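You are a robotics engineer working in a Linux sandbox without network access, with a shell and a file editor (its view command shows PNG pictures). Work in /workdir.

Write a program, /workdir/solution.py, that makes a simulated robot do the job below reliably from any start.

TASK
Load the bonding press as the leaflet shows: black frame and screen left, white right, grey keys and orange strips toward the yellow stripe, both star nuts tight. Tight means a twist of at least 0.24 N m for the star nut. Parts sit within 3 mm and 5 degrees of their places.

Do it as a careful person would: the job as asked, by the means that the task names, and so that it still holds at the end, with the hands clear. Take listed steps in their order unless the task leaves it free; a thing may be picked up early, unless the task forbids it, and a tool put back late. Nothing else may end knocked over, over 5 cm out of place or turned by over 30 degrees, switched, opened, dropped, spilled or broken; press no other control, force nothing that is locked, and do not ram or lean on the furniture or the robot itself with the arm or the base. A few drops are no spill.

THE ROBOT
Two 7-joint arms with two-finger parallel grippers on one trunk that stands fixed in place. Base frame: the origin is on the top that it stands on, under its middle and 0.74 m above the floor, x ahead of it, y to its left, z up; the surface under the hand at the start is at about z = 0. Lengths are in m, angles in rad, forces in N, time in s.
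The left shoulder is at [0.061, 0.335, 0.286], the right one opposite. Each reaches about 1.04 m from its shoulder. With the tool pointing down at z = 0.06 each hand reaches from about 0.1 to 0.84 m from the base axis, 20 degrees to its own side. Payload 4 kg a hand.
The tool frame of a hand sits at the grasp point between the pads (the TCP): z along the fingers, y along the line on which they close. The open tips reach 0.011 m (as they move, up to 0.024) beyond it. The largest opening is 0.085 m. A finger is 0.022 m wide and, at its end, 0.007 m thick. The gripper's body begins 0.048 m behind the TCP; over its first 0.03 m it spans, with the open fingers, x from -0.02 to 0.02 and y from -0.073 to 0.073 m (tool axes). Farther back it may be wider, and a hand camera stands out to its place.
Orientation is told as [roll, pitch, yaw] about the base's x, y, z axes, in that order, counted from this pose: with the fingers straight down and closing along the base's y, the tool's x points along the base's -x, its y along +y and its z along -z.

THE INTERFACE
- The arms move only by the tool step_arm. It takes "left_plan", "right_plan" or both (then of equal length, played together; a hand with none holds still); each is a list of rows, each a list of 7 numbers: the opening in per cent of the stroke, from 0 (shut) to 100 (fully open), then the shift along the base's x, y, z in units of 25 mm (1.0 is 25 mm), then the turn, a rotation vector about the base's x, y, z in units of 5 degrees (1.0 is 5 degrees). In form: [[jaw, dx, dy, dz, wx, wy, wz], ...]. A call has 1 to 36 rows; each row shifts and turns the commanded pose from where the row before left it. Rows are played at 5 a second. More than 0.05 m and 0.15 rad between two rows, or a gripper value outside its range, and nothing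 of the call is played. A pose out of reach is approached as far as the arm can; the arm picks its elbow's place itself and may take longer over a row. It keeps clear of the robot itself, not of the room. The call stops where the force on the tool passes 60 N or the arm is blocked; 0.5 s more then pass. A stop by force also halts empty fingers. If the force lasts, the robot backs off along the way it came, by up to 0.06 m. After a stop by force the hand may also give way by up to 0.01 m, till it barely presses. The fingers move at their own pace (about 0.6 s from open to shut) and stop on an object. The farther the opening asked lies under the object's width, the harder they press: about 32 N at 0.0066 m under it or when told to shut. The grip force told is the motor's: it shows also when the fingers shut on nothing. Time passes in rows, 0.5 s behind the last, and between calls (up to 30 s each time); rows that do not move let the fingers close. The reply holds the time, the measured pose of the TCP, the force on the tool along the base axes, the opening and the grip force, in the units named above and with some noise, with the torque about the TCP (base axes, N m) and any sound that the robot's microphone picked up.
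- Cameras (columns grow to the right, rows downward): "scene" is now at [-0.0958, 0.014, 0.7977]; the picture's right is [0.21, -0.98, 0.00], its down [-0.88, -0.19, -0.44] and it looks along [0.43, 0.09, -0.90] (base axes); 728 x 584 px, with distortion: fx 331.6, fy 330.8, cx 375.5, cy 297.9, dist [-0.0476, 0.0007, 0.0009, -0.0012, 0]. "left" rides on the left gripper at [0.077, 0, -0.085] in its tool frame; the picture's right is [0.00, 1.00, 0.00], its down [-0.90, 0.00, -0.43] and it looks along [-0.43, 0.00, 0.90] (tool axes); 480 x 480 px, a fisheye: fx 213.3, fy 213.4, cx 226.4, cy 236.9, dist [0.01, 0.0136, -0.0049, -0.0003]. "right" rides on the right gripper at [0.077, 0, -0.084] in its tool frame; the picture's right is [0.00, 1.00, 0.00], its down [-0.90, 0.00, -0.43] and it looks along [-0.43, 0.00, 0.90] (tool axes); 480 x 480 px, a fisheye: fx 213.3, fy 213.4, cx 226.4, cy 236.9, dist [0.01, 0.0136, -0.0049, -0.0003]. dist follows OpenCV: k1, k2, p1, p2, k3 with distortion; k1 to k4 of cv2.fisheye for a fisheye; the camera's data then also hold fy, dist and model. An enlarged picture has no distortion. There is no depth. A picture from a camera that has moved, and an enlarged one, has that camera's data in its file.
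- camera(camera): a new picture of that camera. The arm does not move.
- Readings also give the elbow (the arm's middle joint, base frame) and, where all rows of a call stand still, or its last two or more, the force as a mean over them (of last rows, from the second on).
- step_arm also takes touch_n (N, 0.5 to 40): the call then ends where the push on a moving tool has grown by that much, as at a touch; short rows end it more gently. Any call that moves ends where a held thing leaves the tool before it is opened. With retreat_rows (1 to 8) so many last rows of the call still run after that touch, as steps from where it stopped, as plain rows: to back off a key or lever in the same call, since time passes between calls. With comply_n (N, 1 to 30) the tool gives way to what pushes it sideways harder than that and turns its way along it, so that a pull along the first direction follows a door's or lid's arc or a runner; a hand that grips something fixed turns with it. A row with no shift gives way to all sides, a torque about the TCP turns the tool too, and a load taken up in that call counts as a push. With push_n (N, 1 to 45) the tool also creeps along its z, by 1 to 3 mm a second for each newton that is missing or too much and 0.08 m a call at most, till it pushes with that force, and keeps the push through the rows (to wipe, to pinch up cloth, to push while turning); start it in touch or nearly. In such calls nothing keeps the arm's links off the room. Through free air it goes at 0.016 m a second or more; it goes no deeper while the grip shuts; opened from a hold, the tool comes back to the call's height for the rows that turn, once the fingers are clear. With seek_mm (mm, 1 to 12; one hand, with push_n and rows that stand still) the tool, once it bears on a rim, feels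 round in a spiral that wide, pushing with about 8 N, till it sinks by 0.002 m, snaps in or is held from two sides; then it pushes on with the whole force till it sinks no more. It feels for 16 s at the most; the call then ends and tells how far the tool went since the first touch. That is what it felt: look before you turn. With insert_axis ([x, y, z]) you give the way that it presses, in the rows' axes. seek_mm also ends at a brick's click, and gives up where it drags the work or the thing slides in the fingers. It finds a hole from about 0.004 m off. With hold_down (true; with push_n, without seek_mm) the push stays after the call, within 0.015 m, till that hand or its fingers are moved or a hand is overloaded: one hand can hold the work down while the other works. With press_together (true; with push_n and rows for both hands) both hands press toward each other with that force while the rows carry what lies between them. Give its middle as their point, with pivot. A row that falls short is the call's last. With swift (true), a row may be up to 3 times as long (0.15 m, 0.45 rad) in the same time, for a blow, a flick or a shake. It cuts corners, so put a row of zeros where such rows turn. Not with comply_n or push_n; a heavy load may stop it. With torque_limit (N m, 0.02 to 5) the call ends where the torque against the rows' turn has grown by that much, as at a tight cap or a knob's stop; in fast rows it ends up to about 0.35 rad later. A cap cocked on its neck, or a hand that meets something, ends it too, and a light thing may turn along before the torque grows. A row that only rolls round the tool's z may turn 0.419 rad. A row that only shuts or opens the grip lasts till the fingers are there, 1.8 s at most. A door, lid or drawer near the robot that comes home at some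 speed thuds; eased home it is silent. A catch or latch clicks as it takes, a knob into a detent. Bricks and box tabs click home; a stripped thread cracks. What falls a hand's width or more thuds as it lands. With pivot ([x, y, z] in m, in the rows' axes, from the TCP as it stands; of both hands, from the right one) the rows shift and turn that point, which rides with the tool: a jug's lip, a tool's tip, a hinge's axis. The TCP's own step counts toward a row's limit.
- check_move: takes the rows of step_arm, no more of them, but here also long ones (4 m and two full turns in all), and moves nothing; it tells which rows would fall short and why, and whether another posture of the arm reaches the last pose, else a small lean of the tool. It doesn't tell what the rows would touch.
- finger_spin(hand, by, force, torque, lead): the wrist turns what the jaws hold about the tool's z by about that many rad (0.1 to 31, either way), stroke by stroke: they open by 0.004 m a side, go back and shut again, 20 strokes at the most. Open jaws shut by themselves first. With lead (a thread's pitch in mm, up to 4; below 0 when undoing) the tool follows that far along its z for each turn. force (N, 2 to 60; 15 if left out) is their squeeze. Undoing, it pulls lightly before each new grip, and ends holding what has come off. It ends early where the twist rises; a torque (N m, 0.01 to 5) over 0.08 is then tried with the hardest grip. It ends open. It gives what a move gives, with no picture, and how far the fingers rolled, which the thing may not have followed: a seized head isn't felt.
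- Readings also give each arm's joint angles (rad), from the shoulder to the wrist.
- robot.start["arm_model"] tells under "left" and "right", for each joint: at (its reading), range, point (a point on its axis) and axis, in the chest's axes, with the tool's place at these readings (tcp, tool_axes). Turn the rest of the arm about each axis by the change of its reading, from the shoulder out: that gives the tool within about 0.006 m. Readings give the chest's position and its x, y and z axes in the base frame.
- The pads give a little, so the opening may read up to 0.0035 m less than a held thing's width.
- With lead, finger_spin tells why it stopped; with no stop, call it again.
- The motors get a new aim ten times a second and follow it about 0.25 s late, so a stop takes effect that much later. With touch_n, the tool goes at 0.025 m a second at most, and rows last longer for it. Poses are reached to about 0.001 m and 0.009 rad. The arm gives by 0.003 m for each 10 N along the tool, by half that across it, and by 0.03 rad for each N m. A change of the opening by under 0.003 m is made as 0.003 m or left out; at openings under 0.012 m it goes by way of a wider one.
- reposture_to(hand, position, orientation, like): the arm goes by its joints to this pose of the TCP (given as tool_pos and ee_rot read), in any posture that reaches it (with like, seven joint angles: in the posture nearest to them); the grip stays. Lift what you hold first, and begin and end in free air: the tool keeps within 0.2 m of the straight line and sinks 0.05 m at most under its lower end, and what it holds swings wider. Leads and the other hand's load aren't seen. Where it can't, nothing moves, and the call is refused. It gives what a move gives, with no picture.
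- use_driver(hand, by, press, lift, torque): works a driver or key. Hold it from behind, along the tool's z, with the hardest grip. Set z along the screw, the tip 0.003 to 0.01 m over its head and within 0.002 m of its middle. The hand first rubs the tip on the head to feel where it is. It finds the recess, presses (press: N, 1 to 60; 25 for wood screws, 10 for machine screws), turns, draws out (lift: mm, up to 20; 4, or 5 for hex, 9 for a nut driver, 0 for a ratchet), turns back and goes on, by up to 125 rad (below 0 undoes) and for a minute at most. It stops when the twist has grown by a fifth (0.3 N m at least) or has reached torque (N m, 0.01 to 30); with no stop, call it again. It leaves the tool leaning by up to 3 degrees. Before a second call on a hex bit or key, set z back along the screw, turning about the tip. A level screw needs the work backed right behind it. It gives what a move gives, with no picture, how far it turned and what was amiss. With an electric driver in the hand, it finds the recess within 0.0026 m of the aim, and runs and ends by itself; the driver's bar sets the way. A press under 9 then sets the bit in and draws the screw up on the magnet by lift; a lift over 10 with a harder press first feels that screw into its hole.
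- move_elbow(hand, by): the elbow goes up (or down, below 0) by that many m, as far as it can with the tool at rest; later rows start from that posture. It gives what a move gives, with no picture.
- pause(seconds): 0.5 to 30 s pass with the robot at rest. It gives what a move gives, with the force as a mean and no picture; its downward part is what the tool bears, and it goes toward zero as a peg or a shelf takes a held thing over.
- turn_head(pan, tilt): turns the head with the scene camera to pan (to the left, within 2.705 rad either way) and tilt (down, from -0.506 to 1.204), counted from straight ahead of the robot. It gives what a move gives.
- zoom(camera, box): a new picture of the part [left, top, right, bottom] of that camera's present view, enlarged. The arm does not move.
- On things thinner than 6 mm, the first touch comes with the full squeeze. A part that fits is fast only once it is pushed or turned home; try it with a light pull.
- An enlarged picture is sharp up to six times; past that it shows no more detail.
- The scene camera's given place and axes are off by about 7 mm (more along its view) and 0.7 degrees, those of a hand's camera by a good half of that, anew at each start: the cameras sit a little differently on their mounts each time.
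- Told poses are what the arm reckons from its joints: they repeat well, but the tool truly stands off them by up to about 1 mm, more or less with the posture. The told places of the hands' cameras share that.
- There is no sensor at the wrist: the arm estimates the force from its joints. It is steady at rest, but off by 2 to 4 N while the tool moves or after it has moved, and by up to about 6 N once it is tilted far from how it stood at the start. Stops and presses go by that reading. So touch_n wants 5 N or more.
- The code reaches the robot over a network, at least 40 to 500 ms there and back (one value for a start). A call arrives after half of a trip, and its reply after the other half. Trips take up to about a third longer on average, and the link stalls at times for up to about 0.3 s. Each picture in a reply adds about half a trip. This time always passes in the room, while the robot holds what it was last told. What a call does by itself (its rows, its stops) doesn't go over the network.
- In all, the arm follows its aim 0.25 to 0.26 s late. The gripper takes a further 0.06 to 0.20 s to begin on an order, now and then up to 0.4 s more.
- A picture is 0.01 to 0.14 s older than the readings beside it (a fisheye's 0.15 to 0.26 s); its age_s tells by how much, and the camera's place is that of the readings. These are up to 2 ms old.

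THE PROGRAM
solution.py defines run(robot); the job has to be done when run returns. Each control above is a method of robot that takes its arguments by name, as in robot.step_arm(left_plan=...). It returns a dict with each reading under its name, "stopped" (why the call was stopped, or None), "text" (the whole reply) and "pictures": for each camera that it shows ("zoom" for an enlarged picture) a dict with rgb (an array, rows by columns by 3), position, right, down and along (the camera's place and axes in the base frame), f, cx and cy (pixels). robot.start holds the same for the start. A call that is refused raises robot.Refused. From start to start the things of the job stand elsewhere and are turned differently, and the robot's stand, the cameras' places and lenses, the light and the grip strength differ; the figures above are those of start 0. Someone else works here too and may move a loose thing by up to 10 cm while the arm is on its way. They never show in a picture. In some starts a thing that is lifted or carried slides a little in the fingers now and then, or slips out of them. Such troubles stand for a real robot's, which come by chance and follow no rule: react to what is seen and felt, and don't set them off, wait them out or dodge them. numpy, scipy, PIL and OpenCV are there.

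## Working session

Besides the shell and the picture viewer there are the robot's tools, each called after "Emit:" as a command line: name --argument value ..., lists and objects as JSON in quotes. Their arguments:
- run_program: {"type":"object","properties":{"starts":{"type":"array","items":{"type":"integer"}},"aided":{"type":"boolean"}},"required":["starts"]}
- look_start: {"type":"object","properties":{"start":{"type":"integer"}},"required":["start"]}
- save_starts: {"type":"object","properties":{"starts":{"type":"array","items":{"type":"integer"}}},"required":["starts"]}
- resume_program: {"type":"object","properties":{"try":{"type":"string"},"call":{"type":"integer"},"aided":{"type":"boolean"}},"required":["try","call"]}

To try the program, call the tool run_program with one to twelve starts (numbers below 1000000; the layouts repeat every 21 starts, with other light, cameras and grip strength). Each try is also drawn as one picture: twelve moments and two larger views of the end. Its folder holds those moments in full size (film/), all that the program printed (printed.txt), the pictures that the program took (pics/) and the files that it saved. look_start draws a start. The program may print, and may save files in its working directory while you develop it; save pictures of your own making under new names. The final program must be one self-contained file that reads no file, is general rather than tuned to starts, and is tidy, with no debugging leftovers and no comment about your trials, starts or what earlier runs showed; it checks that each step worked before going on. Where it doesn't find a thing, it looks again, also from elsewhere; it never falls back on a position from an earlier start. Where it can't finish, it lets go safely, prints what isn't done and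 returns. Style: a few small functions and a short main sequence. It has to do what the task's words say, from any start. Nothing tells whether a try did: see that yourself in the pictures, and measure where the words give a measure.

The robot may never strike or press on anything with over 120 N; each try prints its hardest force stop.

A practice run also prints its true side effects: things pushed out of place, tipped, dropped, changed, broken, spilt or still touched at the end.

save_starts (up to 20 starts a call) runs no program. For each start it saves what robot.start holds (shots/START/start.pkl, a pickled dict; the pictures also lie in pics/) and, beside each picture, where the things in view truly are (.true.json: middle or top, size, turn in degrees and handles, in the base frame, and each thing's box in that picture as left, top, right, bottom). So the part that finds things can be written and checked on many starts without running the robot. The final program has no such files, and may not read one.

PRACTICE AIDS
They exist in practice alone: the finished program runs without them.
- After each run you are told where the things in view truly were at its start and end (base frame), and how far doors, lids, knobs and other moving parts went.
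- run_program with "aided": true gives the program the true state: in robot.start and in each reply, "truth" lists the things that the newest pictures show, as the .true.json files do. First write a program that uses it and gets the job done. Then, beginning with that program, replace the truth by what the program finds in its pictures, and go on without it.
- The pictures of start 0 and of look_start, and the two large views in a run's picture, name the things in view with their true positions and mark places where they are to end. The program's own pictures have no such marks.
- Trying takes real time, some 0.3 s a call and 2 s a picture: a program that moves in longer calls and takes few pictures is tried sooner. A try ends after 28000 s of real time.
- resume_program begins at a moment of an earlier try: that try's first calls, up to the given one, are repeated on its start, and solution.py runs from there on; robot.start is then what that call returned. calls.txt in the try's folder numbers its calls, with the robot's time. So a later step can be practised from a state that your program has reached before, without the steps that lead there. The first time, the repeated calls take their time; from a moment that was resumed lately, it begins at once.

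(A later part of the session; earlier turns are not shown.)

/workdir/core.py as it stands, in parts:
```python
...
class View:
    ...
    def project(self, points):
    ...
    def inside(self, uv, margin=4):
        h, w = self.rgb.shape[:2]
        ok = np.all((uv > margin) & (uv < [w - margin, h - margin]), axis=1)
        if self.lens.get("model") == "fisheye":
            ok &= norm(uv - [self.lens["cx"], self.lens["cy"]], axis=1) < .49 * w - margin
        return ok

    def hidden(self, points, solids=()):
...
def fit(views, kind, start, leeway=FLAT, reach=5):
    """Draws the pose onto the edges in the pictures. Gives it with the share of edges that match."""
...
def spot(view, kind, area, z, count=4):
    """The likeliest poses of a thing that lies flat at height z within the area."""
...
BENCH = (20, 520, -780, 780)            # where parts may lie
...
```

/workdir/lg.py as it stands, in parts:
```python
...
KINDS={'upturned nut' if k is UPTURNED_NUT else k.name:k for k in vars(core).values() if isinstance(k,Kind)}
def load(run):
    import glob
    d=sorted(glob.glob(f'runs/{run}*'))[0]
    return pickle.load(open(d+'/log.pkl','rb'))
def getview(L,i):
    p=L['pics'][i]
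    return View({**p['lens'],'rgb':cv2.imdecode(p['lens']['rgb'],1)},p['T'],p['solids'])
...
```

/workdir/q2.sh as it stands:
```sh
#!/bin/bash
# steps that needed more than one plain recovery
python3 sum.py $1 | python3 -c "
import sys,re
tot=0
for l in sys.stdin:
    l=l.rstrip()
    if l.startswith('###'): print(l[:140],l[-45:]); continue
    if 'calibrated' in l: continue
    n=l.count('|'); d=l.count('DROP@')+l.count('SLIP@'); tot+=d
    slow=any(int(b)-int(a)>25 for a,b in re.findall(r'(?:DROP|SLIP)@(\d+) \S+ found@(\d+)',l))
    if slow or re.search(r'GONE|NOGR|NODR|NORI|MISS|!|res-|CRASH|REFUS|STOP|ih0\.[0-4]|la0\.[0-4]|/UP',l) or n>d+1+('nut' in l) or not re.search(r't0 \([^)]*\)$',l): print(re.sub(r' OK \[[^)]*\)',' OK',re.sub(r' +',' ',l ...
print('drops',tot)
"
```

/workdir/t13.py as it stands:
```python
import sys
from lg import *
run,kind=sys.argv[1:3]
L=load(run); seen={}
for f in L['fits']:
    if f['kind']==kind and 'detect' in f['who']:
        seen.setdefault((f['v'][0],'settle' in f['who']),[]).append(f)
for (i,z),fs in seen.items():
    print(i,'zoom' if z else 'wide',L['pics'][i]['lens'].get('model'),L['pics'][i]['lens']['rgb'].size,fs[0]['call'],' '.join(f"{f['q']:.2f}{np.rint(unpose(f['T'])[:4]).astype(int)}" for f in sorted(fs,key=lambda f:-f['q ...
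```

```bash
cd /workdir && ls runs | tail -30; ls runs/027_start2 | head; ./q2.sh 027 200 | head -120
```

```text
020_start5
020_start6
021_start11
021_start13
021_start14
021_start2
021_start6
021_start8
022_start0
022_start1
022_start10
022_start14
022_start3
022_start4
022_start7
022_start9
023_start3
024_start3
025_start11
026_start11
027_start0
027_start11
027_start12
027_start13
027_start14
027_start2
027_start3
027_start5
027_start6
027_start8
calls.txt
film
film.png
log.pkl
pics
printed.txt
solution.py
### runs/027_start0 ['The press is loaded and both nuts are tight.', 'END [2166.8, 1190] real 1223 s cpu 139'] .', 'END [2166.8, 1190] real 1223 s cpu 139']
 mould 1 @73 |L9/t-15 GONE (t0) found@86 |L17/t-20 s0.1 OK
 black screen 1 @288 |L10/t-10 DROP@304 (t3) found@315 |L9/t-10 s-0.9 OK OK
 pad 1 @423 |R1/t-0 DROP@438 (t28) found@448 |R27/t-30 s0.7 OK
 block -1 @589 |R1/t-0 MOVED |R0/t-0 DROP@607 (t29) found@629 |L7/t-0 GONE (t29) found@642 |R4/t-0 s0.5 OK
 nut 1 @743 |L0/t-0 DROP@757 (t0) found@776 |R16/t-0 DROP@789 (t46) found@827 |L10/t-20 s1.1 astray |R3/t-0 DROP@873 (t180) found@885 |R2/t-0/UP s-0.1 astray |L40/t45/right/UP |R3/t-0 MOVED |R3/t-0 s-
 nut -1 @998 |R1/t-0 DROP@1010 (t0) found@1028 |R0/t-0 DROP@1041 (t180) found@1053 |R0/t-0/UP s0.7 astray |L39/t45/right/UP |R0/t-0 DROP@1127 (t0) found@1145 |R4/t-0 s-0.1 spin spin spin res+ OK
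### runs/027_start11 ["Stopped: the nut wasn't found. Not done: nut (right)", 'END [2143.2, 1274] real 1572 s cpu 342'] )", 'END [2143.2, 1274] real 1572 s cpu 342']
 black frame 1 @210 |R7/t-0 DROP@224 (t10) found@234 |R27/t-10 GONE (t0) found@249 |R27/t-10 s1.4 OK
 black screen 1 @317 |L3/t-0 DROP@330 (t33) found@423 |L5/t5 NOGRASP |R7/t-0 s-0.3 OK OK
 pad 1 @524 |L6/t-0 DROP@537 (t0) found@547 |L0/t-0 s0.4 OK
 block 1 @612 |R2/t-0 DROP@625 (t3) found@635 |R3/t-0 s0.3 OK
 bar 0 @699 |R0/t-0 DROP@713 (t0) found@723 |R0/t-0 s5.4! s-1.1 OK
 nut 1 @768 |L14/t-35 DROP@784 (t90) found@1003 |R7/t15 DROP@1015 (t0) found@1034 |L3/t-0 s0.5 spin spin spin res+ OK
 nut -1 @1079
### runs/027_start12 ["Stopped: the bar wasn't found. Not done: bar (across), nut (left), nut (right)", 'END [1297.0, 929] real 948 s cpu 16 ht)", 'END [1297.0, 929] real 948 s cpu 168']
 pad -1 @479 |R18/t-20 MOVED |R13/t-15 DROP@497 (t0) found@507 |R2/t-0 s0.3 OK
 block -1 @594 |R1/t-0 MOVED |R1/t-0 GONE (t0) found@617 |R8/t15 DROP@629 (t2) found@655 |R0/t-0 GONE (t2) found@680 |R0/t-0 GONE (t2) found@707 |L4/t-0 GONE (t2) found@730 |R4/t-0 GONE (t2) found@742
 bar 0 @774 |R0/t-0 DROP@788 (t0)
### runs/027_start13 ['The press is loaded and both nuts are tight.', 'END [1774.1, 925] real 974 s cpu 105'] ht.', 'END [1774.1, 925] real 974 s cpu 105']
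 black screen 1 @294 |L19/t5 DROP@308 (t12) found@342 |R15/t-5 s-0.5 OK OK
### runs/027_start14 ["Stopped: the bar wasn't found. Not done: bar (across), nut (left), nut (right)", 'END [1404.0, 840] real 868 s cpu 12 ht)", 'END [1404.0, 840] real 868 s cpu 122']
 white screen -1 @369 |L3/t-0 DROP@383 (t3) found@393 |L4/t-0 NOGRASP |R4/t-0 s-1.0 OK OK
 bar 0 @694 |L3/t-0 DROP@709 (t90)
### runs/027_start2 ["Stopped: the nut can't be brought to its place. Not done: nut (left), nut (right)", 'END [3629.3, 2469] real 2884 s cp )", 'END [3629.3, 2469] real 2884 s cpu 946']
 white frame -1 @232 |L34/t-20 DROP@245 (t18) found@255 |L56/t-5 NOGRASP |R57/t-10 NOGRASP |R7/t-0/drag NODRAG |L21/t-5 MOVED |L38/t-0 SLIP@313 (t1) found@336 |L37/t-0 s0.3 OK
 block -1 @688 |R4/t-10 DROP@702 (t0) found@712 |R4/t-10 GONE (t0) found@727 |R7/t-5 s0.3 OK
 nut 1 @815 |L0/t-0 DROP@827 (t0) found@917 |L82/t-0 GONE (t0) found@1095 |R93/t-5/UP GONE (t0) found@1187 |L105/t-0 GONE (t0) found@1280 |R75/t-25/UP GONE (t0) found@1441 |R90/t-0/UP GONE (t0) found@
### runs/027_start3 ["Stopped: the nut wasn't found. Not done: nut (right)", 'END [1948.2, 1299] real 1485 s cpu 297'] )", 'END [1948.2, 1299] real 1485 s cpu 297']
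 pad -1 @442 |R39/t-40 MOVED |L13/t-0 DROP@461 (t0) found@472 |L8/t-0 s-0.5 OK
 block 1 @503 |R2/t-0 MOVED |R2/t-0 DROP@522 (t0) found@532 |R2/t-0 s0.5 OK
 bar 0 @618 |R0/t-0 DROP@631 (t180) found@641 |R0/t-0/drag |R0/t-0 s-0.9 OK
 nut 1 @688 |L0/t-0 DROP@702 (t0) found@721 |L0/t-0 s0.2 astray |R3/t-0 DROP@769 (t0) found@787 |R4/t-0 DROP@799 (t90) found@1034 |R7/t-0 s0.7 spin spin spin res+ OK
 nut -1 @1086
### runs/027_start5 ["Stopped: the nut wasn't found. Not done: nut (right)", 'END [2557.6, 1629] real 1887 s cpu 434'] )", 'END [2557.6, 1629] real 1887 s cpu 434']
 pad -1 @439 |L10/t-0 GONE (t0) found@452 |R25/t-30 DROP@468 (t32) found@502 |R30/t-35 s-0.1 OK
 block 1 @533 |R10/t20/drag MOVED |R4/t-0/drag |R10/t-0 DROP@571 (t7) found@581 |R5/t-10 MOVED |R8/t-10 s0.5 OK
 block -1 @618 |R1/t-0 DROP@632 (t12) found@642 |R10/t-20 s2.1 astray |R0/t-0 s0.0 OK
 bar 0 @706 |L0/t-0/drag |L0/t-0 DROP@736 (t180) found@746 |L0/t-0 s0.9 OK
 nut 1 @777 |L3/t-0 DROP@789 (t180) found@895 |R94/t-0 GONE (t180) found@1109 |R4/t-0 DROP@1121 (t180) found@1189 |R1/t-0/UP s-0.2 astray |L30/t45/right/UP |R3/t-0 MOVED |R3/t-0 DROP@1270 (t0) found@1
 nut -1 @1338 found@1419 |R0/t-0/UP GONE (t0)
### runs/027_start6 ["Stopped: the nut wasn't found. Not done: nut (right)", 'END [3427.8, 2150] real 2372 s cpu 603'] )", 'END [3427.8, 2150] real 2372 s cpu 603']
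 mould 1 @80 |L5/t-10 GONE (t0) found@95 |L5/t-10 DROP@107 (t7) found@117 |R3/t-0 s0.2 OK
 mould -1 @150 |R11/t-25 DROP@163 (t6) found@180 |R0/t-0 MOVED |R35/t-0 s0.6 OK
 black frame 1 @218 |L21/t-25 DROP@233 (t3) found@243 |L15/t-15 SLIP@255 (t15) found@266 |R78/t-0 NOGRASP |L80/t-10 SLIP@290 NOGRASP |R5/t-0/drag NODRAG |R21/t-0 s0.9 OK
 white screen -1 @462 |L4/t-0 MOVED |L4/t-0 NOGRASP |L16/t-0 MISSED |L25/t-0 DROP@493 (t9) found@503 |L5/t-0/drag NODRAG |R22/t10 GONE (t0) found@530 |R18/t-0 s-1.0 OK OK
 pad 1 @571 |R7/t-0 DROP@584 (t17) found@594 |L69/t-10 NOGRASP |R68/t-5 SLIP@622 (t17) found@633 |R8/t-20/drag NODRAG |R23/t-0 MOVED |L28/t-15 s-0.5 OK
 pad -1 @685 |R28/t-30 DROP@699 (t18) found@711 |L64/t-0 NOGRASP |L68/t-0 NOGRASP |R8/t-20/drag NODRAG |R12/t-0 MOVED |R16/t-15 s-0.3 OK
 bar 0 @898 |R0/t-0/drag |R0/t-0 DROP@928 (t0) found@939 |L1/t-0 s0.5 OK
 nut 1 @973 |L0/t-0 DROP@985 (t180) found@998 |L2/t-0/UP s-0.1 astray |L40/t45/right/UP |R3/t-0 DROP@1070 (t0) found@1141 |R5/t-0 GONE (t0) found@1358 |R4/t-0 DROP@1371 (t0) found@1389 |L89/t-50 MISSE
 nut -1 @1613 found@1737 |L87/t-50 la0.61#519 MISSED |R78/t20 GONE (t50) found@1894 |L98/t-50 SLIP@1907 (t46) found@1927 |R96/t35 GONE (t46)
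### runs/027_start8 ["Stopped: the nut can't be brought to its place. Not done: nut (left), nut (right)", 'END [2872.6, 2239] real 2574 s cp )", 'END [2872.6, 2239] real 2574 s cpu 853']
 nut 1 @743 |L0/t-0 DROP@755 (t6) found@835 |L105/t-0 GONE (t6) found@930 |R84/t10/UP GONE (t6) found@1022 |L42/t-0 GONE (t6) found@1108 |L78/t-0 GONE (t6) found@1194 |R81/t20/UP GONE (t6) found@1289 
drops 131
```

```bash
cd /workdir && sed -n 316,348p src/e_job.py; grep -nE "LIES|detect|search|DROPPED|route" runs/027_start2/printed.txt | awk -F: '$1>0' | tail -62 | head -24 | cut -c1-220; python3 t13.py 027_start2 nut | sed -n 1,40p | cut -c1-200
```

```text
        if cost < best.cost and np.ptp([arm.posture(stance)[0][6] for stance in stances]) < 2.5:
            best = Plan(cost, arm, inv(level(T, 0)) @ take, inv(bench.press) @ spot, "right")
    return best


def route(bench, part, place, failed):
    """The next leg of a part's way: to its place, or to a spot where it can be gripped better."""
    def last_leg(T, failed=(), limit=np.inf):
        if kind is UPTURNED_NUT:
            return choose_righting(bench, part, T, limit)
        return choose(bench, part, T, seat, failed, limit)

    kind, solids, seat = part.kind, bench.obstacles(but=part), bench.press @ place
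    if len(failed) in (2, 5) and lean(part.T) > 8 and kind.name != "nut":
        slide = choose_levelling(bench, part, 1 if len(failed) == 2 else -1)
        if slide.arm:
            return slide
    best = last_leg(part.T, failed)
    least = best.cost
    spots = [seat @ pose(yaw=180)] if kind in FRAMES else []
    spots += [T for T in bench.vacant if gap(solid(kind, T), solids) > 20 and apart(part.T, seat) > 4]
    spots = [(T, False) for T in spots if apart(T, part.T) > 30]
    if kind.name != "nut" and part.T[2, 3] < 5:
        shifted = [pose(yaw=yaw) @ pose(25, yaw=-yaw) @ part.T for yaw in range(0, 360, 45)]
        spots += [(T, True) for T in shifted if gap(solid(kind, T), solids) > 8]
    for T, drag in spots:
        onward = last_leg(T, limit=least - DETOUR)
        if onward.arm:
            limit = least - DETOUR - onward.cost
            leg = choose_drag(bench, part, T, limit) if drag else choose(bench, part, part.T, T, failed, limit)
            if leg.arm:
                best, least = leg, DETOUR + leg.cost + onward.cost
    if not best.arm:
409: [1187] search nut -> <nut [ 185.98 -213.91   -5.73   -1.25    7.5    17.17]>
410: [1187] route <nut [ 185.98 -213.91   -5.73   -1.25    7.5    17.17]> -> <left cost 105 grip [  0.     0.    30.32 120.    -0.     0.  ] to [  0.  122.4  70.   -0. ]>
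413:   LIES nut truth [ 259 -557   10] 41.0 t0 []
414: [1280] detect left nut -> [<UPnut [ 182.99 -219.56    0.16   26.49   -7.53   16.2 ]>] q=0.68/373 #405
415: [1280] search nut -> <UPnut [ 182.99 -219.56    0.16   26.49   -7.53   16.2 ]>
416: [1280] route <UPnut [ 182.99 -219.56    0.16   26.49   -7.53   16.2 ]> -> <right cost 75 grip [  5.58  -0.    39.08 180.   -25.     0.  ] to [ 114.56 -542.43    0.    -37.59]>
419:   LIES nut truth [ 259 -557   10] 41.0 t0 []
420: [1439] detect right nut -> [<nut [235.29 -81.22  -7.64  -2.14  -0.93 -21.71]>] q=0.90/141 #477
421: [1441] detect right nut -> [<UPnut [234.9  -98.73   9.12  33.21  12.14 -18.53]>] q=0.68/141 #478
422: [1441] search nut -> <UPnut [234.9  -98.73   9.12  33.21  12.14 -18.53]>
423: [1441] route <UPnut [234.9  -98.73   9.12  33.21  12.14 -18.53]> -> <right cost 90 grip [  0.     0.    36.69 -60.    -0.     0.  ] to [ 114.56 -542.43    0.    -97.59]>
426:   LIES nut truth [334  89  15] 50.0 t0 []
427: [1532] detect left nut -> [<nut [ 310.94 -214.37   -6.53   -6.58    7.9    17.85]>] q=0.63/489 #520
428: [1536] detect left nut -> [<UPnut [ 314.07 -193.34   13.31   -4.21    6.19   18.47]>] q=0.66/257 #522
429: [1536] search nut -> <UPnut [ 314.07 -193.34   13.31   -4.21    6.19   18.47]>
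430: [1536] route <UPnut [ 314.07 -193.34   13.31   -4.21    6.19   18.47]> -> <right cost 73 grip [ 1.71  2.96 38.72 60.   15.   -0.  ] to [ 114.56 -542.43    0.    -37.59]>
433:   LIES nut truth [334  89  15] 50.0 t0 []
434: [1614] detect left nut -> [<nut [ 195.36 -189.89    7.74  -12.17    3.54   17.62]>] q=0.75/225 #559
435: [1620] detect left nut -> [<UPnut [ 315.52 -164.57   30.2    -2.61   -2.9    20.72]>] q=0.68/373 #562
436: [1620] search nut -> <nut [ 195.36 -189.89    7.74  -12.17    3.54   17.62]>
437: [1620] route <nut [ 195.36 -189.89    7.74  -12.17    3.54   17.62]> -> <left cost 85 grip [  0.     0.    30.32 180.    -0.     0.  ] to [  0.  122.4  70.   -0. ]>
440:   LIES nut truth [334  89  15] 50.0 t0 []
441: [1696] detect left nut -> [<nut [ 313.26 -190.28    7.33   -6.32    2.13   19.66]>] q=0.67/489 #599
442: [1704] search nut -> <nut [ 313.26 -190.28    7.33   -6.32    2.13   19.66]>
8 wide fisheye 71301 59 0.86[449 265  -1  -3] 0.37[399 -28   0  -3] 0.36[181 393   0  -7] 0.33[170  30   0  37]
24 wide fisheye 98421 83 0.88[ 259 -557   -1    9] 0.55[398 -37   0   1] 0.47[ 137 -657    0   34] 0.41[  43 -593    0   -8]
193 wide fisheye 72445 835 0.38[187 118  65  -3] 0.36[160 145  30  -8] 0.34[172 133  45  -4] 0.33[137 168   0  -8]
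202 wide fisheye 73622 854 0.43[ 308 -180    0    1] 0.40[ 207 -169   14   -2] 0.38[ 310 -169   14    1] 0.37[ 230 -139   65   35]
211 wide fisheye 97968 874 0.86[ 259 -557   -1   10] 0.56[ 265 -550   13    5] 0.45[ 270 -544   30   -4] 0.43[ 213 -146   30   -3]
220 wide radial 149139 892 0.90[ 253 -549   11    8] 0.89[ 259 -559   -2   11] 0.78[ 246 -538   27    5] 0.74[ 239 -527   43    2]
229 wide fisheye 65653 903 0.65[204 -72  14   6] 0.62[213 -52  30   2] 0.61[ 313 -189   14   30] 0.60[224 -28  45   1]
238 wide fisheye 69351 927 0.32[ 193 -225    0   31] 0.31[ 204 -125    0   29] 0.31[469 -61  65   1] 0.30[ 207 -133   14   29]
246 wide fisheye 72185 944 0.46[ 199 -180    0   -2] 0.40[ 310 -170   14    3] 0.37[ 221 -146   45   31] 0.36[ 207 -170   14   -5]
255 wide fisheye 95086 964 0.86[ 259 -557   -1   11] 0.63[ 265 -551   13    4] 0.52[ 271 -544   30   -2] 0.41[ 211 -142   30   28]
264 wide radial 149264 982 0.91[ 259 -559   -2   10] 0.86[ 253 -549   11    8] 0.83[ 246 -538   27    6] 0.75[ 239 -527   42    2]
273 wide fisheye 63381 993 0.61[225 -30  45   7] 0.60[204 -74  15   6] 0.59[ 195 -214    0    5] 0.58[215 -52  30   6]
282 wide fisheye 94724 1014 0.89[ 258 -556   -1   12] 0.54[ 264 -562   13    3] 0.47[ 270 -570   30   -6] 0.44[509 -54  45   1]
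291 wide fisheye 75690 1034 0.36[504 -51  65   1] 0.34[506 -28  30   9] 0.34[189  -7  30  35] 0.34[516  87  30  34]
300 wide fisheye 103570 1055 0.37[ 256 -192    0    0] 0.34[ 19 -12  30  10] 0.34[ 279 -183   45    0] 0.33[ 263 -190   14    0]
309 wide fisheye 61064 1077 0.30[158 198  45  -7] 0.26[151 192  30   0] 0.23[140 186  14  -2] 0.21[134 182   0  -8]
312 wide fisheye 93019 1085 0.94[ 259 -556   -1   10] 0.70[236 -81   0  33] 0.61[ 234 -108   14   34] 0.56[ 255 -564   13    4]
319 wide fisheye 102007 1107 0.30[ 206 -168    0   18] 0.28[ 406 -127   14   31] 0.26[ 252 -254   65    0] 0.25[ 207 -165   14   -4]
325 wide fisheye 72699 1122 0.42[ 231 -141   65   42] 0.40[ 309 -169   14    1] 0.38[ 206 -170   14   -6] 0.37[ 215 -157   30   -8]
334 wide fisheye 96061 1142 0.91[ 259 -557   -1   10] 0.61[ 265 -551   13    3] 0.44[ 271 -544   30   -2] 0.44[ 199 -112    0   -6]
343 wide radial 149869 1160 0.89[ 259 -559   -2   10] 0.86[ 253 -549   12    7] 0.74[ 246 -538   28    4] 0.74[ 239 -528   42    1]
352 wide fisheye 64884 1171 0.63[214 -52  30   4] 0.63[224 -29  45  11] 0.62[204 -74  15   3] 0.61[ 194 -214    0   -1]
362 wide fisheye 68515 1197 0.38[ 298 -120    0   -7] 0.33[ 295 -132   14   -6] 0.32[ 221 -133   14    2] 0.32[ 232 -119    0   27]
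371 wide fisheye 73191 1217 0.50[ 199 -180    0   -4] 0.46[ 310 -169   14    1] 0.41[ 207 -170   14   -7] 0.40[ 231 -130   65   24]
380 wide fisheye 96403 1237 0.86[ 259 -557   -1    9] 0.55[ 265 -550   13    4] 0.51[ 205 -128   14   -5] 0.50[ 278 -128   14    1]
389 wide radial 149562 1255 0.90[ 259 -559   -2   10] 0.89[ 253 -550   11    8] 0.83[ 246 -538   27    5] 0.73[ 239 -527   43    0]
398 wide fisheye 64209 1266 0.63[213 -53  30   4] 0.63[203 -74  15   6] 0.62[223 -30  45  -2] 0.59[ 195 -216    0    4]
407 wide fisheye 101181 1291 0.42[ 205 -391   65   37] 0.29[ 261 -382   65   38] 0.22[ 255 -262   30    1] 0.22[ 318 -239    0   10]
411 wide fisheye 71843 1301 0.46[ 310 -169   14   -1] 0.39[ 206 -169   14    0] 0.38[189 146  65  39] 0.37[ 206 -180    0   -2]
420 wide fisheye 96515 1321 0.83[ 259 -557   -1   10] 0.66[ 265 -550   13   10] 0.44[ 272 -543   30    0] 0.42[ 271 -113    0    0]
429 wide radial 149654 1339 0.92[ 259 -559   -2   11] 0.91[ 253 -550   11    9] 0.78[ 246 -538   27    5] 0.73[ 239 -528   42    2]
438 wide fisheye 65853 1350 0.60[224 -29  45   2] 0.56[ 321 -153   30   -3] 0.56[ 317 -183   14   -3] 0.55[ 314 -209    0   -5]
447 wide fisheye 94330 1370 0.90[ 259 -556   -1    9] 0.60[ 265 -562   13    5] 0.52[513 -47  45  -4] 0.48[ 270 -570   30   -6]
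456 wide fisheye 75633 1390 0.40[503 -56  65  28] 0.34[506 -28  30  11] 0.34[ 254 -216    0    4] 0.33[178   3  14  34]
465 wide fisheye 102461 1410 0.37[21 -1 30 24] 0.37[ 256 -193    0    0] 0.36[198 102  65  -3] 0.36[42 -5 45 25]
474 wide fisheye 62373 1431 0.29[151 193  30  -8] 0.29[168 203  65   1] 0.25[344 228  30   8] 0.24[348 225  14   7]
476 wide fisheye 90815 1437 0.90[ 259 -557   -1   10] 0.62[235 -83   0  -4] 0.52[ 233 -114   14   -1] 0.52[ 255 -565   13    9]
480 wide fisheye 100785 1453 0.38[ 208 -175    0    3] 0.35[ 317 -177    0    5] 0.34[ 207 -167   14    4] 0.31[ 242 -175    0    0]
489 wide fisheye 72775 1475 0.44[ 199 -180    0   -2] 0.42[ 317 -140   65   39] 0.39[ 207 -169   14   -3] 0.39[ 214 -157   30   -9]
498 wide fisheye 97052 1495 0.82[ 259 -557   -1    9] 0.62[ 265 -551   13    8] 0.54[ 273 -544   29    7] 0.51[ 196 -111    0   31]
```

```bash
cd /workdir && python3 lg.py 027_start2 a 3 1 1 193 202 405 477 559 520; python3 lg.py 027_start2 b 2 1.6 0 193 202
```

```text
(no output)
```

View /workdir/view/a.png

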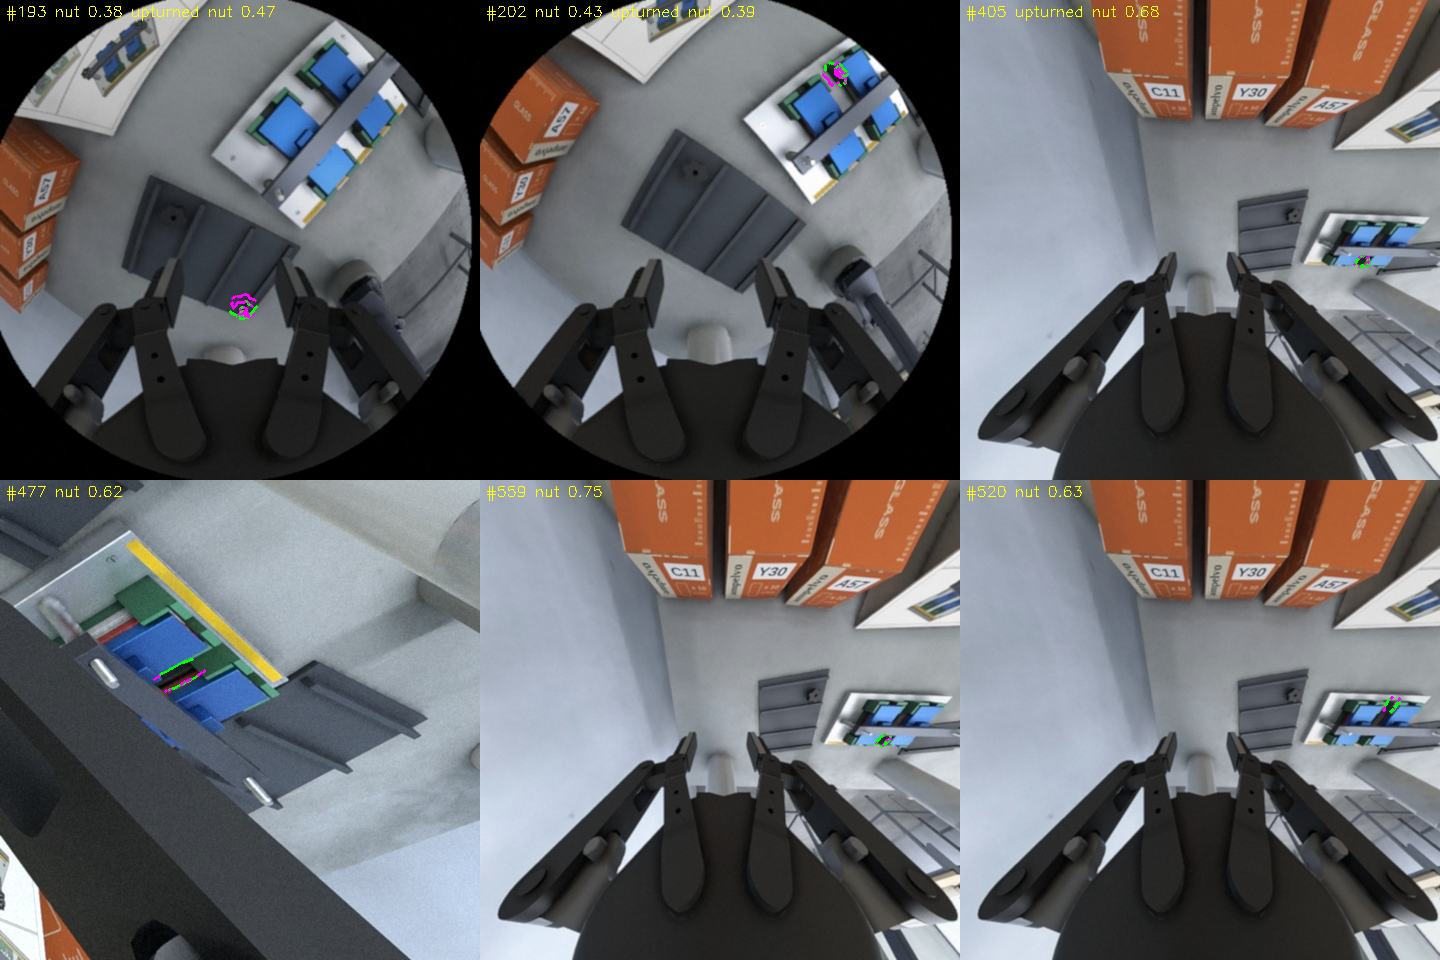

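```bash
cd /workdir && for r in 012 013 014 015 016 017 018 019 020 021 022 027; do python3 sum.py $r 2>/dev/null | grep -E "^###|SLIP" | awk -v r=$r '/^###/{s=$2; n++; next} {split($0,a,"@"); match($0,/\|[^|]*SLIP@[0-9]+ [^ ]*/); print s, a[1], substr($0,RSTART,RLENGTH)}' ; done | cut -c1-110; ls runs | wc -l
```

```text
runs/016_start1   black screen 1  |L13/t5 SLIP@287 SLIP@288 s3.8! SLIP@289 astray
runs/016_start13   white frame -1  |R4/t-0 SLIP@252 gone
runs/016_start16   mould -1  |R20/t-40 SLIP@145 gone
runs/017_start2   white frame -1  |L29/t-15 SLIP@246 found@254
runs/017_start2   black screen 1  |L8/t-0 SLIP@311 found@319
runs/017_start3   black screen 1  |L13/t5 SLIP@273 found@282
runs/017_start3   white screen -1  |R20/t-20 SLIP@527 found@535
runs/017_start3   pad 1  |R6/t-0 SLIP@607 found@615
runs/017_start3   block -1  |R1/t-0 SLIP@738 found@746
runs/019_start8   mould 1  |L9/t-20 SLIP@101 found@109
runs/019_start8   black frame 1  |L6/t-0 SLIP@186 found@194
runs/019_start8   white frame -1  |L37/t-20 SLIP@239 found@247
runs/019_start8   black screen 1  |L3/t-0 SLIP@293 found@301
runs/020_start11   nut 1  |L14/t-35 SLIP@490 found@562
runs/020_start14   mould 1  |L1/t-0 SLIP@89 found@97
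runs/020_start14   white frame -1  |L35/t-15 SLIP@208 found@216
runs/020_start14   black screen 1  |L3/t-0 SLIP@263 found@351
runs/020_start6   black screen 1  |L14/t5 SLIP@217 found@225
runs/020_start6   white screen -1  |L3/t-0 SLIP@280 found@288
runs/021_start13   mould 1  |L6/t-15 SLIP@85 found@93
runs/021_start14   mould 1  
runs/021_start2   white screen -1  |L3/t-0 SLIP@272 found@280
runs/021_start2   block 1  |R2/t-0 SLIP@439 found@447
runs/021_start6   black screen 1  |L14/t5 SLIP@220 found@229
runs/021_start6   block 1  |R2/t-0 SLIP@397 found@405
runs/021_start8   black screen 1  |L4/t-0 SLIP@228 found@237
runs/022_start10   mould 1  |L0/t-0 SLIP@127 (t8)
runs/022_start10   mould -1  |R3/t-0 SLIP@207 (t6)
runs/022_start14   black screen 1  |L3/t-0 SLIP@293 (t0)
runs/022_start3   white screen -1  |L5/t-0 SLIP@381 (t21)
runs/022_start7   block -1  |R6/t-10 SLIP@611 DROP@611
runs/027_start14   mould 1  |L1/t-0 SLIP@90 DROP@90
runs/027_start14   block 1  |R2/t-0 SLIP@570 (t0)
runs/027_start2   white frame -1  |L38/t-0 SLIP@313 (t1)
runs/027_start2   pad 1  |L21/t-0 SLIP@535 (t41)
runs/027_start3   white screen -1  |L4/t-0 SLIP@313 (t0)
runs/027_start6   black frame 1  |L15/t-15 SLIP@255 (t15)
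runs/027_start6   black screen 1  |L14/t5 SLIP@410 (t0)
runs/027_start6   pad 1  |R68/t-5 SLIP@622 (t17)
runs/027_start6   nut -1  |L98/t-50 SLIP@1907 (t46)
runs/027_start8   black screen 1  |L3/t-0 SLIP@318 DROP@318
runs/027_start8   white screen -1  |L3/t-0 SLIP@413 (t3)
runs/027_start8   block -1  |R5/t-10 SLIP@669 (t4)
68
```

```bash
cd /workdir && grep -hE "DROPPED|LIES" runs/02[27]_start*/printed.txt | grep -A1 DROPPED | grep -B1 -E "LIES (nut|bar)" | grep -v "^--" | paste - - | sed -E 's/.*row ([0-9]+) of ([0-9]+) \[ *([-0-9.]+) +([-0-9.]+) +([-0-9.]+).*LIES (nut|bar) truth (\[[^]]*\]) ([-0-9.]+) (t[0-9]+).*/\6 row \1\/\2 from \3 \4 z\5 -> \7 \9/' | sort
```

```text
bar row 0/5 from 309.91 149.71 z101.19 -> [390 148   6] t0
bar row 0/6 from 322. -59.95 z78.08 -> [390 -73   6] t0
bar row 0/7 from 347.72 40.83 z57.99 -> [427  31   6] t0
bar row 1/5 from 284.32 51.38 z99.56 -> [384  53   6] t180
bar row 1/6 from 315.35 149.77 z78.72 -> [367 149   6] t0
bar row 2/6 from 263.24 150.07 z100.74 -> [361 146   6] t180
bar row 2/6 from 273.78 -150.22 z100.06 -> [ 398 -149    6] t0
bar row 3/6 from 257.27 150.22 z100.37 -> [294 145  51] t0
bar row 3/6 from 257.67 150.27 z100.68 -> [308 148  51] t0
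bar row 4/6 from 257.56 49.15 z100.11 -> [301  50  57] t90
nut row 0/12 from 339.03 217.2 z39.76 -> [357 274  10] t0
nut row 0/3 from 207.75 -21.46 z100.37 -> [239 -64  10] t0
nut row 0/7 from 329.62 206.62 z65.59 -> [372 164  10] t0
nut row 1/5 from 259.2 272.75 z100.36 -> [337 298  21] t46
nut row 1/6 from 288.62 36.83 z100.87 -> [393  51  10] t0
nut row 1/7 from 272.58 -33.51 z99.96 -> [315 -36  10] t180
nut row 1/7 from 308.05 72.25 z94.73 -> [368 113  10] t0
nut row 1/7 from 309.74 226.22 z88.07 -> [382 214  10] t180
nut row 1/7 from 328.98 -424.66 z39.68 -> [ 265 -442   10] t0
nut row 10/17 from 393.83 258.65 z39.07 -> [398 288  10] t180
nut row 10/17 from 406.99 -153.01 z39.49 -> [ 421 -216   10] t0
nut row 16/20 from 259.74 166.85 z98.96 -> [309  89  55] t180
nut row 16/22 from 278.06 206.54 z93.34 -> [295 214  55] t0
nut row 2/14 from 387.35 385.46 z39.52 -> [426 446  10] t0
nut row 2/6 from 210.51 -26.6 z100.69 -> [249 -79  10] t0
nut row 2/7 from 237.21 196.04 z99.92 -> [333 109  10] t0
nut row 20/22 from 391.42 40.66 z40. -> [373  79  18] t90
nut row 3/13 from 311.93 -338.14 z39.41 -> [ 334 -405   10] t0
nut row 3/6 from 258.16 271.22 z99.23 -> [289 248  34] t90
nut row 4/11 from 281.64 -68.82 z60.67 -> [ 301 -143   10] t0
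nut row 5/11 from 252.62 -84.63 z88.3 -> [ 292 -141   10] t0
nut row 5/7 from 257.35 -272.87 z99.57 -> [ 414 -258   10] t0
nut row 6/9 from 257.23 272.24 z99.88 -> [295 213  55] t0
nut row 7/12 from 283.3 24.67 z98.52 -> [304  61  15] t6
nut row 7/12 from 289.09 20.84 z99.94 -> [334  89  15] t0
nut row 7/9 from 258.63 172.75 z100.3 -> [385 181  10] t0
nut row 8/14 from 296.51 238.12 z88.21 -> [364 295  15] t180
nut row 9/12 from 392.33 40.44 z40.14 -> [368  94  10] t0
nut row 9/15 from 382.81 215.65 z40.03 -> [373 288  10] t0
nut row 9/15 from 386.72 235.35 z39.57 -> [382 305  10] t0
nut row 9/15 from 409.67 -136.42 z39.15 -> [ 411 -151   10] t0
```

```bash
cd /workdir && cat > t18.py <<'E'
# rank of the true nut/bar among the wide candidates of a search
import sys,time
from lg import *
import core
cases=[("027_start2",827,"nut",(334,89,5)),("027_start8",755,"nut",(304,61,5)),("027_start5",1338,"upturned nut",(364,295,5)),("027_start12",788,"bar",(294,145,45)),("027_start14",709,"bar",(301,50,45)),("027_start11",1079,"nut",(373,79,5))]
for run,call,name,p in cases:
    L=load(run); k=KINDS[name]; idx=[]
    for f in L['fits']:
        if f['call']>call and f['kind']==name and 'detect' in f['who'] and 'settle' not in f['who'] and 'confirm' not in f['who'] and 'fitter' not in f['who'] and f['v'][0] not in idx: idx.append(f['v'][0])
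    print(run,name,p,idx[:5])
    for i in idx[:5]:
        v=getview(L,i); uv=v.project(np.array([p],float))
        if not v.inside(uv)[0] or v.hidden(np.array([p],float))[0]: print('  ',i,'not in view'); continue
        hs=eval(sys.argv[1]); k.contrast=float(sys.argv[2]) if 'nut' in name else k.contrast
        g=[fit([v],k,T,(30,30,3,15,.3,.3)) for z in hs for T in spot(v,k,BENCH,z,5)]
        g.sort(key=lambda f:-f[1])
        def d(T):
            ray=(T-v.T)[:3,3]; return norm(np.cross(ray,np.array(p)-v.T[:3,3]))/norm(ray)
        print('  ',i,' '.join(f"{'*' if d(T)<12 else ''}{q:.2f}@{T[2,3]:.0f}" for T,q in g[:14]), '| best true', [f"{q:.2f}" for T,q in g if d(T)<12][:1])
E
python3 t18.py "(0,14,30,45,65)" .2; python3 t18.py "(0,14,30,45,65)" .08 | grep -v bar
```

```text
027_start2 nut (334, 89, 5) [193, 202, 211, 220, 229]
   193 0.32@30 0.31@-0 0.29@45 0.29@65 0.28@30 0.28@65 0.27@0 0.27@45 0.26@14 0.26@45 0.24@30 0.24@-0 0.24@14 0.23@14 | best true []
   202 0.45@0 0.40@-0 0.40@65 0.37@14 0.34@14 0.33@-0 0.33@30 0.30@45 0.30@45 0.29@65 0.29@65 0.29@30 0.28@30 0.26@65 | best true []
   211 0.88@-1 0.65@13 0.50@30 0.46@30 0.43@-0 0.41@45 0.40@65 0.39@-0 0.36@44 0.34@30 0.33@30 0.33@65 0.33@14 0.32@-0 | best true []
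   220 0.91@-0 0.85@14 0.76@30 0.70@45 0.68@65 0.48@14 0.48@0 0.45@-0 0.44@30 0.44@45 0.40@30 0.39@65 0.38@45 0.37@14 | best true []
   229 0.66@30 0.64@14 0.63@45 0.61@14 0.57@45 0.56@14 0.55@65 0.55@-0 0.52@0 0.52@14 0.52@30 0.50@45 0.49@0 0.46@65 | best true []
027_start8 nut (304, 61, 5) [178, 183, 192, 201, 210]
   178 0.45@-0 0.44@14 0.41@0 0.38@30 0.33@14 0.31@45 0.31@0 0.30@14 0.29@65 0.28@30 0.28@14 0.27@0 0.27@45 0.27@45 | best true []
   183 0.50@14 0.43@14 0.40@45 0.40@30 0.38@30 0.38@45 0.35@65 0.35@65 0.33@0 0.32@65 0.30@-0 0.30@30 0.29@-0 0.28@0 | best true []
   192 0.85@-0 0.69@13 0.56@30 0.44@0 0.43@45 0.42@30 0.41@14 0.41@-0 0.39@14 0.38@30 0.38@45 0.35@45 0.32@45 0.32@30 | best true []
   201 1.00@-0 0.91@14 0.78@30 0.69@45 0.62@65 0.42@0 0.42@-0 0.40@14 0.38@-0 0.37@14 0.37@65 0.36@30 0.36@65 0.36@14 | best true []
   210 0.66@30 0.59@45 0.57@-0 0.56@65 0.54@45 0.53@14 0.51@14 0.49@14 0.48@30 0.47@0 0.44@45 0.44@65 0.42@30 0.42@0 | best true []
027_start5 upturned nut (364, 295, 5) [398, 407, 416, 425, 434]
   398 0.52@14 0.47@0 0.40@30 0.40@65 0.39@14 0.38@65 0.35@65 0.35@45 0.32@30 0.31@30 0.31@45 0.29@14 0.29@-0 0.28@30 | best true []
   407 not in view
   416 0.50@-0 0.48@45 0.46@14 0.45@30 0.41@65 0.39@14 0.39@30 0.39@65 0.38@45 0.37@0 0.37@0 0.37@0 0.35@14 0.34@45 | best true []
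   425 0.36@65 0.33@-0 0.32@65 0.29@14 0.28@30 0.27@65 0.27@45 0.26@45 *0.26@30 *0.24@45 *0.23@14 *0.23@0 0.20@30 *0.18@65 | best true ['0.26']
   434 0.51@30 0.46@-0 0.45@45 0.41@65 0.40@14 0.39@14 0.39@0 0.39@45 0.35@0 0.34@14 0.31@65 0.31@14 0.30@30 0.28@0 | best true []
027_start12 bar (294, 145, 45) [194, 199, 204, 209, 214]
   194 0.49@11 0.39@0 0.38@27 0.38@0 0.36@-4 0.35@14 0.32@14 0.32@30 0.31@65 0.31@27 0.30@65 0.28@30 0.28@0 0.26@45 | best true []
   199 0.55@46 0.55@46 0.54@30 0.52@44 0.51@14 0.50@30 0.50@0 0.48@12 0.46@-0 0.42@14 0.42@-1 0.40@-0 0.40@45 0.40@29 | best true []
   204 0.65@14 0.56@29 0.54@1 0.46@67 0.40@65 0.37@30 0.35@45 0.34@14 0.32@0 0.30@-0 0.29@65 0.29@65 0.27@45 0.22@14 | best true []
   209 0.60@45 0.53@30 0.52@46 0.52@30 0.50@14 0.49@30 0.48@30 0.47@65 0.47@45 0.46@14 0.46@64 0.46@30 0.44@14 0.44@65 | best true []
   214 not in view
027_start14 bar (301, 50, 45) [161, 166, 171, 176, 181]
   161 0.49@44 0.47@-0 0.44@46 0.43@64 0.40@66 0.40@42 0.35@-0 0.35@30 0.35@30 0.26@30 0.21@14 0.20@45 0.18@0 0.00@0 | best true []
   166 0.58@-0 0.54@65 0.52@44 0.49@13 0.45@44 *0.43@12 0.42@15 0.41@30 0.41@1 0.41@31 0.39@66 0.38@45 0.37@30 0.35@31 | best true ['0.43']
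   171 0.58@65 0.53@11 0.47@46 0.46@67 0.46@-1 0.41@28 0.40@11 0.40@66 0.39@-2 0.38@45 0.26@65 0.00@0 0.00@0 0.00@0 | best true []
   176 *0.56@46 *0.51@65 *0.49@30 0.46@65 0.46@45 0.46@45 0.46@14 0.44@-0 0.42@30 0.40@30 0.40@45 0.40@65 0.39@45 0.39@65 | best true ['0.56']
   181 not in view
027_start11 nut (373, 79, 5) [328, 337, 346, 355, 364]
   328 0.44@30 0.41@66 0.41@14 0.38@45 0.37@14 0.37@30 *0.35@30 *0.34@0 0.33@-0 0.33@65 0.31@45 0.30@-0 0.28@30 0.27@45 | best true ['0.35']
   337 *0.50@-0 0.50@45 *0.48@14 0.43@45 0.43@14 0.42@14 *0.42@30 0.42@0 0.41@65 0.40@14 0.39@30 0.39@65 0.38@0 *0.38@45 | best true ['0.50']
   346 0.44@65 0.41@14 0.40@-0 0.40@45 0.39@65 0.38@14 0.38@14 0.38@30 *0.37@-0 0.36@30 0.35@30 0.34@30 0.34@30 0.34@65 | best true ['0.37']
   355 0.66@14 0.66@0 0.59@65 0.58@-0 *0.56@30 0.54@14 *0.53@0 *0.52@14 0.52@45 0.51@30 *0.47@45 0.45@30 0.44@45 0.41@65 | best true ['0.56']
   364 *0.54@0 *0.54@65 *0.50@14 0.48@65 *0.45@30 0.45@30 0.42@65 0.41@45 0.41@14 0.40@45 *0.39@45 0.39@30 0.15@-0 0.13@14 | best true ['0.54']
027_start2 nut (334, 89, 5) [193, 202, 211, 220, 229]
   193 0.44@-0 0.40@45 0.40@30 0.37@14 0.37@0 0.36@65 0.35@14 0.35@14 0.35@65 0.35@45 0.34@30 0.33@45 0.33@-0 0.33@45 | best true []
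   202 0.47@0 0.46@14 0.46@66 0.44@14 0.41@-0 0.40@-0 0.40@30 0.38@29 0.37@45 0.37@65 0.36@45 0.36@65 0.34@30 0.34@45 | best true []
   211 0.84@-1 0.64@13 0.58@-0 0.51@30 0.51@14 0.50@65 0.47@-0 0.46@30 0.45@30 0.44@14 0.44@45 0.43@30 0.42@-0 0.41@44 | best true []
   220 0.90@-0 0.86@14 0.77@30 0.72@45 0.64@65 0.56@0 0.56@0 0.52@30 0.49@14 0.48@30 0.47@45 0.43@65 0.42@65 0.42@0 | best true []
   229 0.66@30 0.62@14 0.59@45 0.58@30 0.58@14 0.57@45 0.57@-0 0.56@65 0.52@0 0.49@45 0.49@65 0.48@30 0.48@65 0.47@65 | best true []
027_start8 nut (304, 61, 5) [178, 183, 192, 201, 210]
   178 0.55@-0 0.52@13 0.44@0 0.43@45 0.42@14 0.41@30 0.40@45 0.40@45 0.39@0 0.38@30 0.38@45 0.38@30 0.37@14 0.36@30 | best true []
   183 0.54@14 0.52@14 0.47@65 0.47@45 0.44@45 0.43@29 0.42@30 0.42@30 0.41@65 0.40@-0 0.38@65 0.38@14 0.38@45 0.36@45 | best true []
   192 0.89@-1 0.70@13 0.60@30 0.54@44 0.51@14 0.50@30 0.50@14 0.48@-0 0.48@-0 0.46@65 0.44@30 0.44@45 0.44@14 0.43@14 | best true []
   201 1.00@-0 0.92@14 0.78@30 0.73@45 0.63@65 0.49@-0 0.47@14 0.46@14 0.46@14 0.45@45 0.43@30 0.43@-0 0.43@14 0.43@65 | best true []
   210 0.67@30 0.60@65 0.57@-0 0.53@14 0.52@14 0.52@-0 0.50@45 0.50@14 0.50@-0 0.49@30 0.48@65 0.47@65 0.47@45 0.43@30 | best true []
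027_start5 upturned nut (364, 295, 5) [398, 407, 416, 425, 434]
   398 0.50@-0 0.50@14 0.46@65 0.46@14 0.45@-0 0.43@30 0.41@65 0.40@14 0.40@65 0.40@45 0.38@30 0.37@30 0.36@45 0.35@30 | best true []
   407 not in view
   416 0.61@45 0.58@30 0.55@-0 0.54@14 0.49@65 0.48@30 0.46@65 0.45@14 0.45@45 0.45@0 0.44@0 0.42@0 0.40@14 0.39@45 | best true []
   425 0.48@66 0.46@65 *0.46@30 *0.42@45 *0.41@-0 0.41@-0 *0.41@65 *0.39@14 0.36@45 0.36@30 0.35@65 0.35@45 0.34@30 0.33@14 | best true ['0.46']
   434 0.53@-0 0.49@45 0.48@65 0.48@0 0.47@14 0.47@30 0.46@14 0.45@14 0.44@0 0.42@30 0.37@14 0.35@0 0.35@65 0.34@45 | best true []
   194 0.49@11 0.39@0 0.38@27 0.38@0 0.36@-4 0.35@14 0.32@14 0.32@30 0.31@65 0.31@27 0.30@65 0.28@30 0.28@0 0.26@45 | best true []
   199 0.55@46 0.55@46 0.54@30 0.52@44 0.51@14 0.50@30 0.50@0 0.48@12 0.46@-0 0.42@14 0.42@-1 0.40@-0 0.40@45 0.40@29 | best true []
   204 0.65@14 0.56@29 0.54@1 0.46@67 0.40@65 0.37@30 0.35@45 0.34@14 0.32@0 0.30@-0 0.29@65 0.29@65 0.27@45 0.22@14 | best true []
   209 0.60@45 0.53@30 0.52@46 0.52@30 0.50@14 0.49@30 0.48@30 0.47@65 0.47@45 0.46@14 0.46@64 0.46@30 0.44@14 0.44@65 | best true []
   214 not in view
   161 0.49@44 0.47@-0 0.44@46 0.43@64 0.40@66 0.40@42 0.35@-0 0.35@30 0.35@30 0.26@30 0.21@14 0.20@45 0.18@0 0.00@0 | best true []
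   166 0.58@-0 0.54@65 0.52@44 0.49@13 0.45@44 *0.43@12 0.42@15 0.41@30 0.41@1 0.41@31 0.39@66 0.38@45 0.37@30 0.35@31 | best true ['0.43']
   171 0.58@65 0.53@11 0.47@46 0.46@67 0.46@-1 0.41@28 0.40@11 0.40@66 0.39@-2 0.38@45 0.26@65 0.00@0 0.00@0 0.00@0 | best true []
   176 *0.56@46 *0.51@65 *0.49@30 0.46@65 0.46@45 0.46@45 0.46@14 0.44@-0 0.42@30 0.40@30 0.40@45 0.40@65 0.39@45 0.39@65 | best true ['0.56']
   181 not in view
027_start11 nut (373, 79, 5) [328, 337, 346, 355, 364]
   328 0.49@45 0.45@30 0.45@14 0.43@30 0.42@66 0.41@65 0.41@14 0.40@45 *0.39@0 0.38@-0 0.36@14 0.36@-0 0.34@45 0.34@-0 | best true ['0.39']
   337 0.59@14 *0.57@-0 0.56@0 *0.55@14 0.50@45 *0.49@45 0.49@14 0.48@0 0.48@45 0.46@65 *0.46@30 0.45@14 0.44@45 0.44@45 | best true ['0.57']
   346 0.53@-0 0.50@14 0.49@65 0.46@14 0.46@65 0.44@45 0.44@14 0.43@65 *0.43@-0 0.42@45 0.42@30 0.41@30 0.41@30 0.41@0 | best true ['0.43']
   355 0.72@15 0.66@0 0.59@-0 *0.59@30 0.59@65 0.55@45 0.55@30 *0.54@0 *0.49@14 *0.49@45 0.47@-0 0.45@30 0.45@65 0.44@45 | best true ['0.59']
   364 *0.59@65 *0.53@30 *0.51@0 *0.50@14 0.50@30 *0.49@45 0.49@65 0.48@45 0.46@14 0.45@45 0.42@65 0.42@30 0.13@-0 0.13@14 | best true ['0.59']
```

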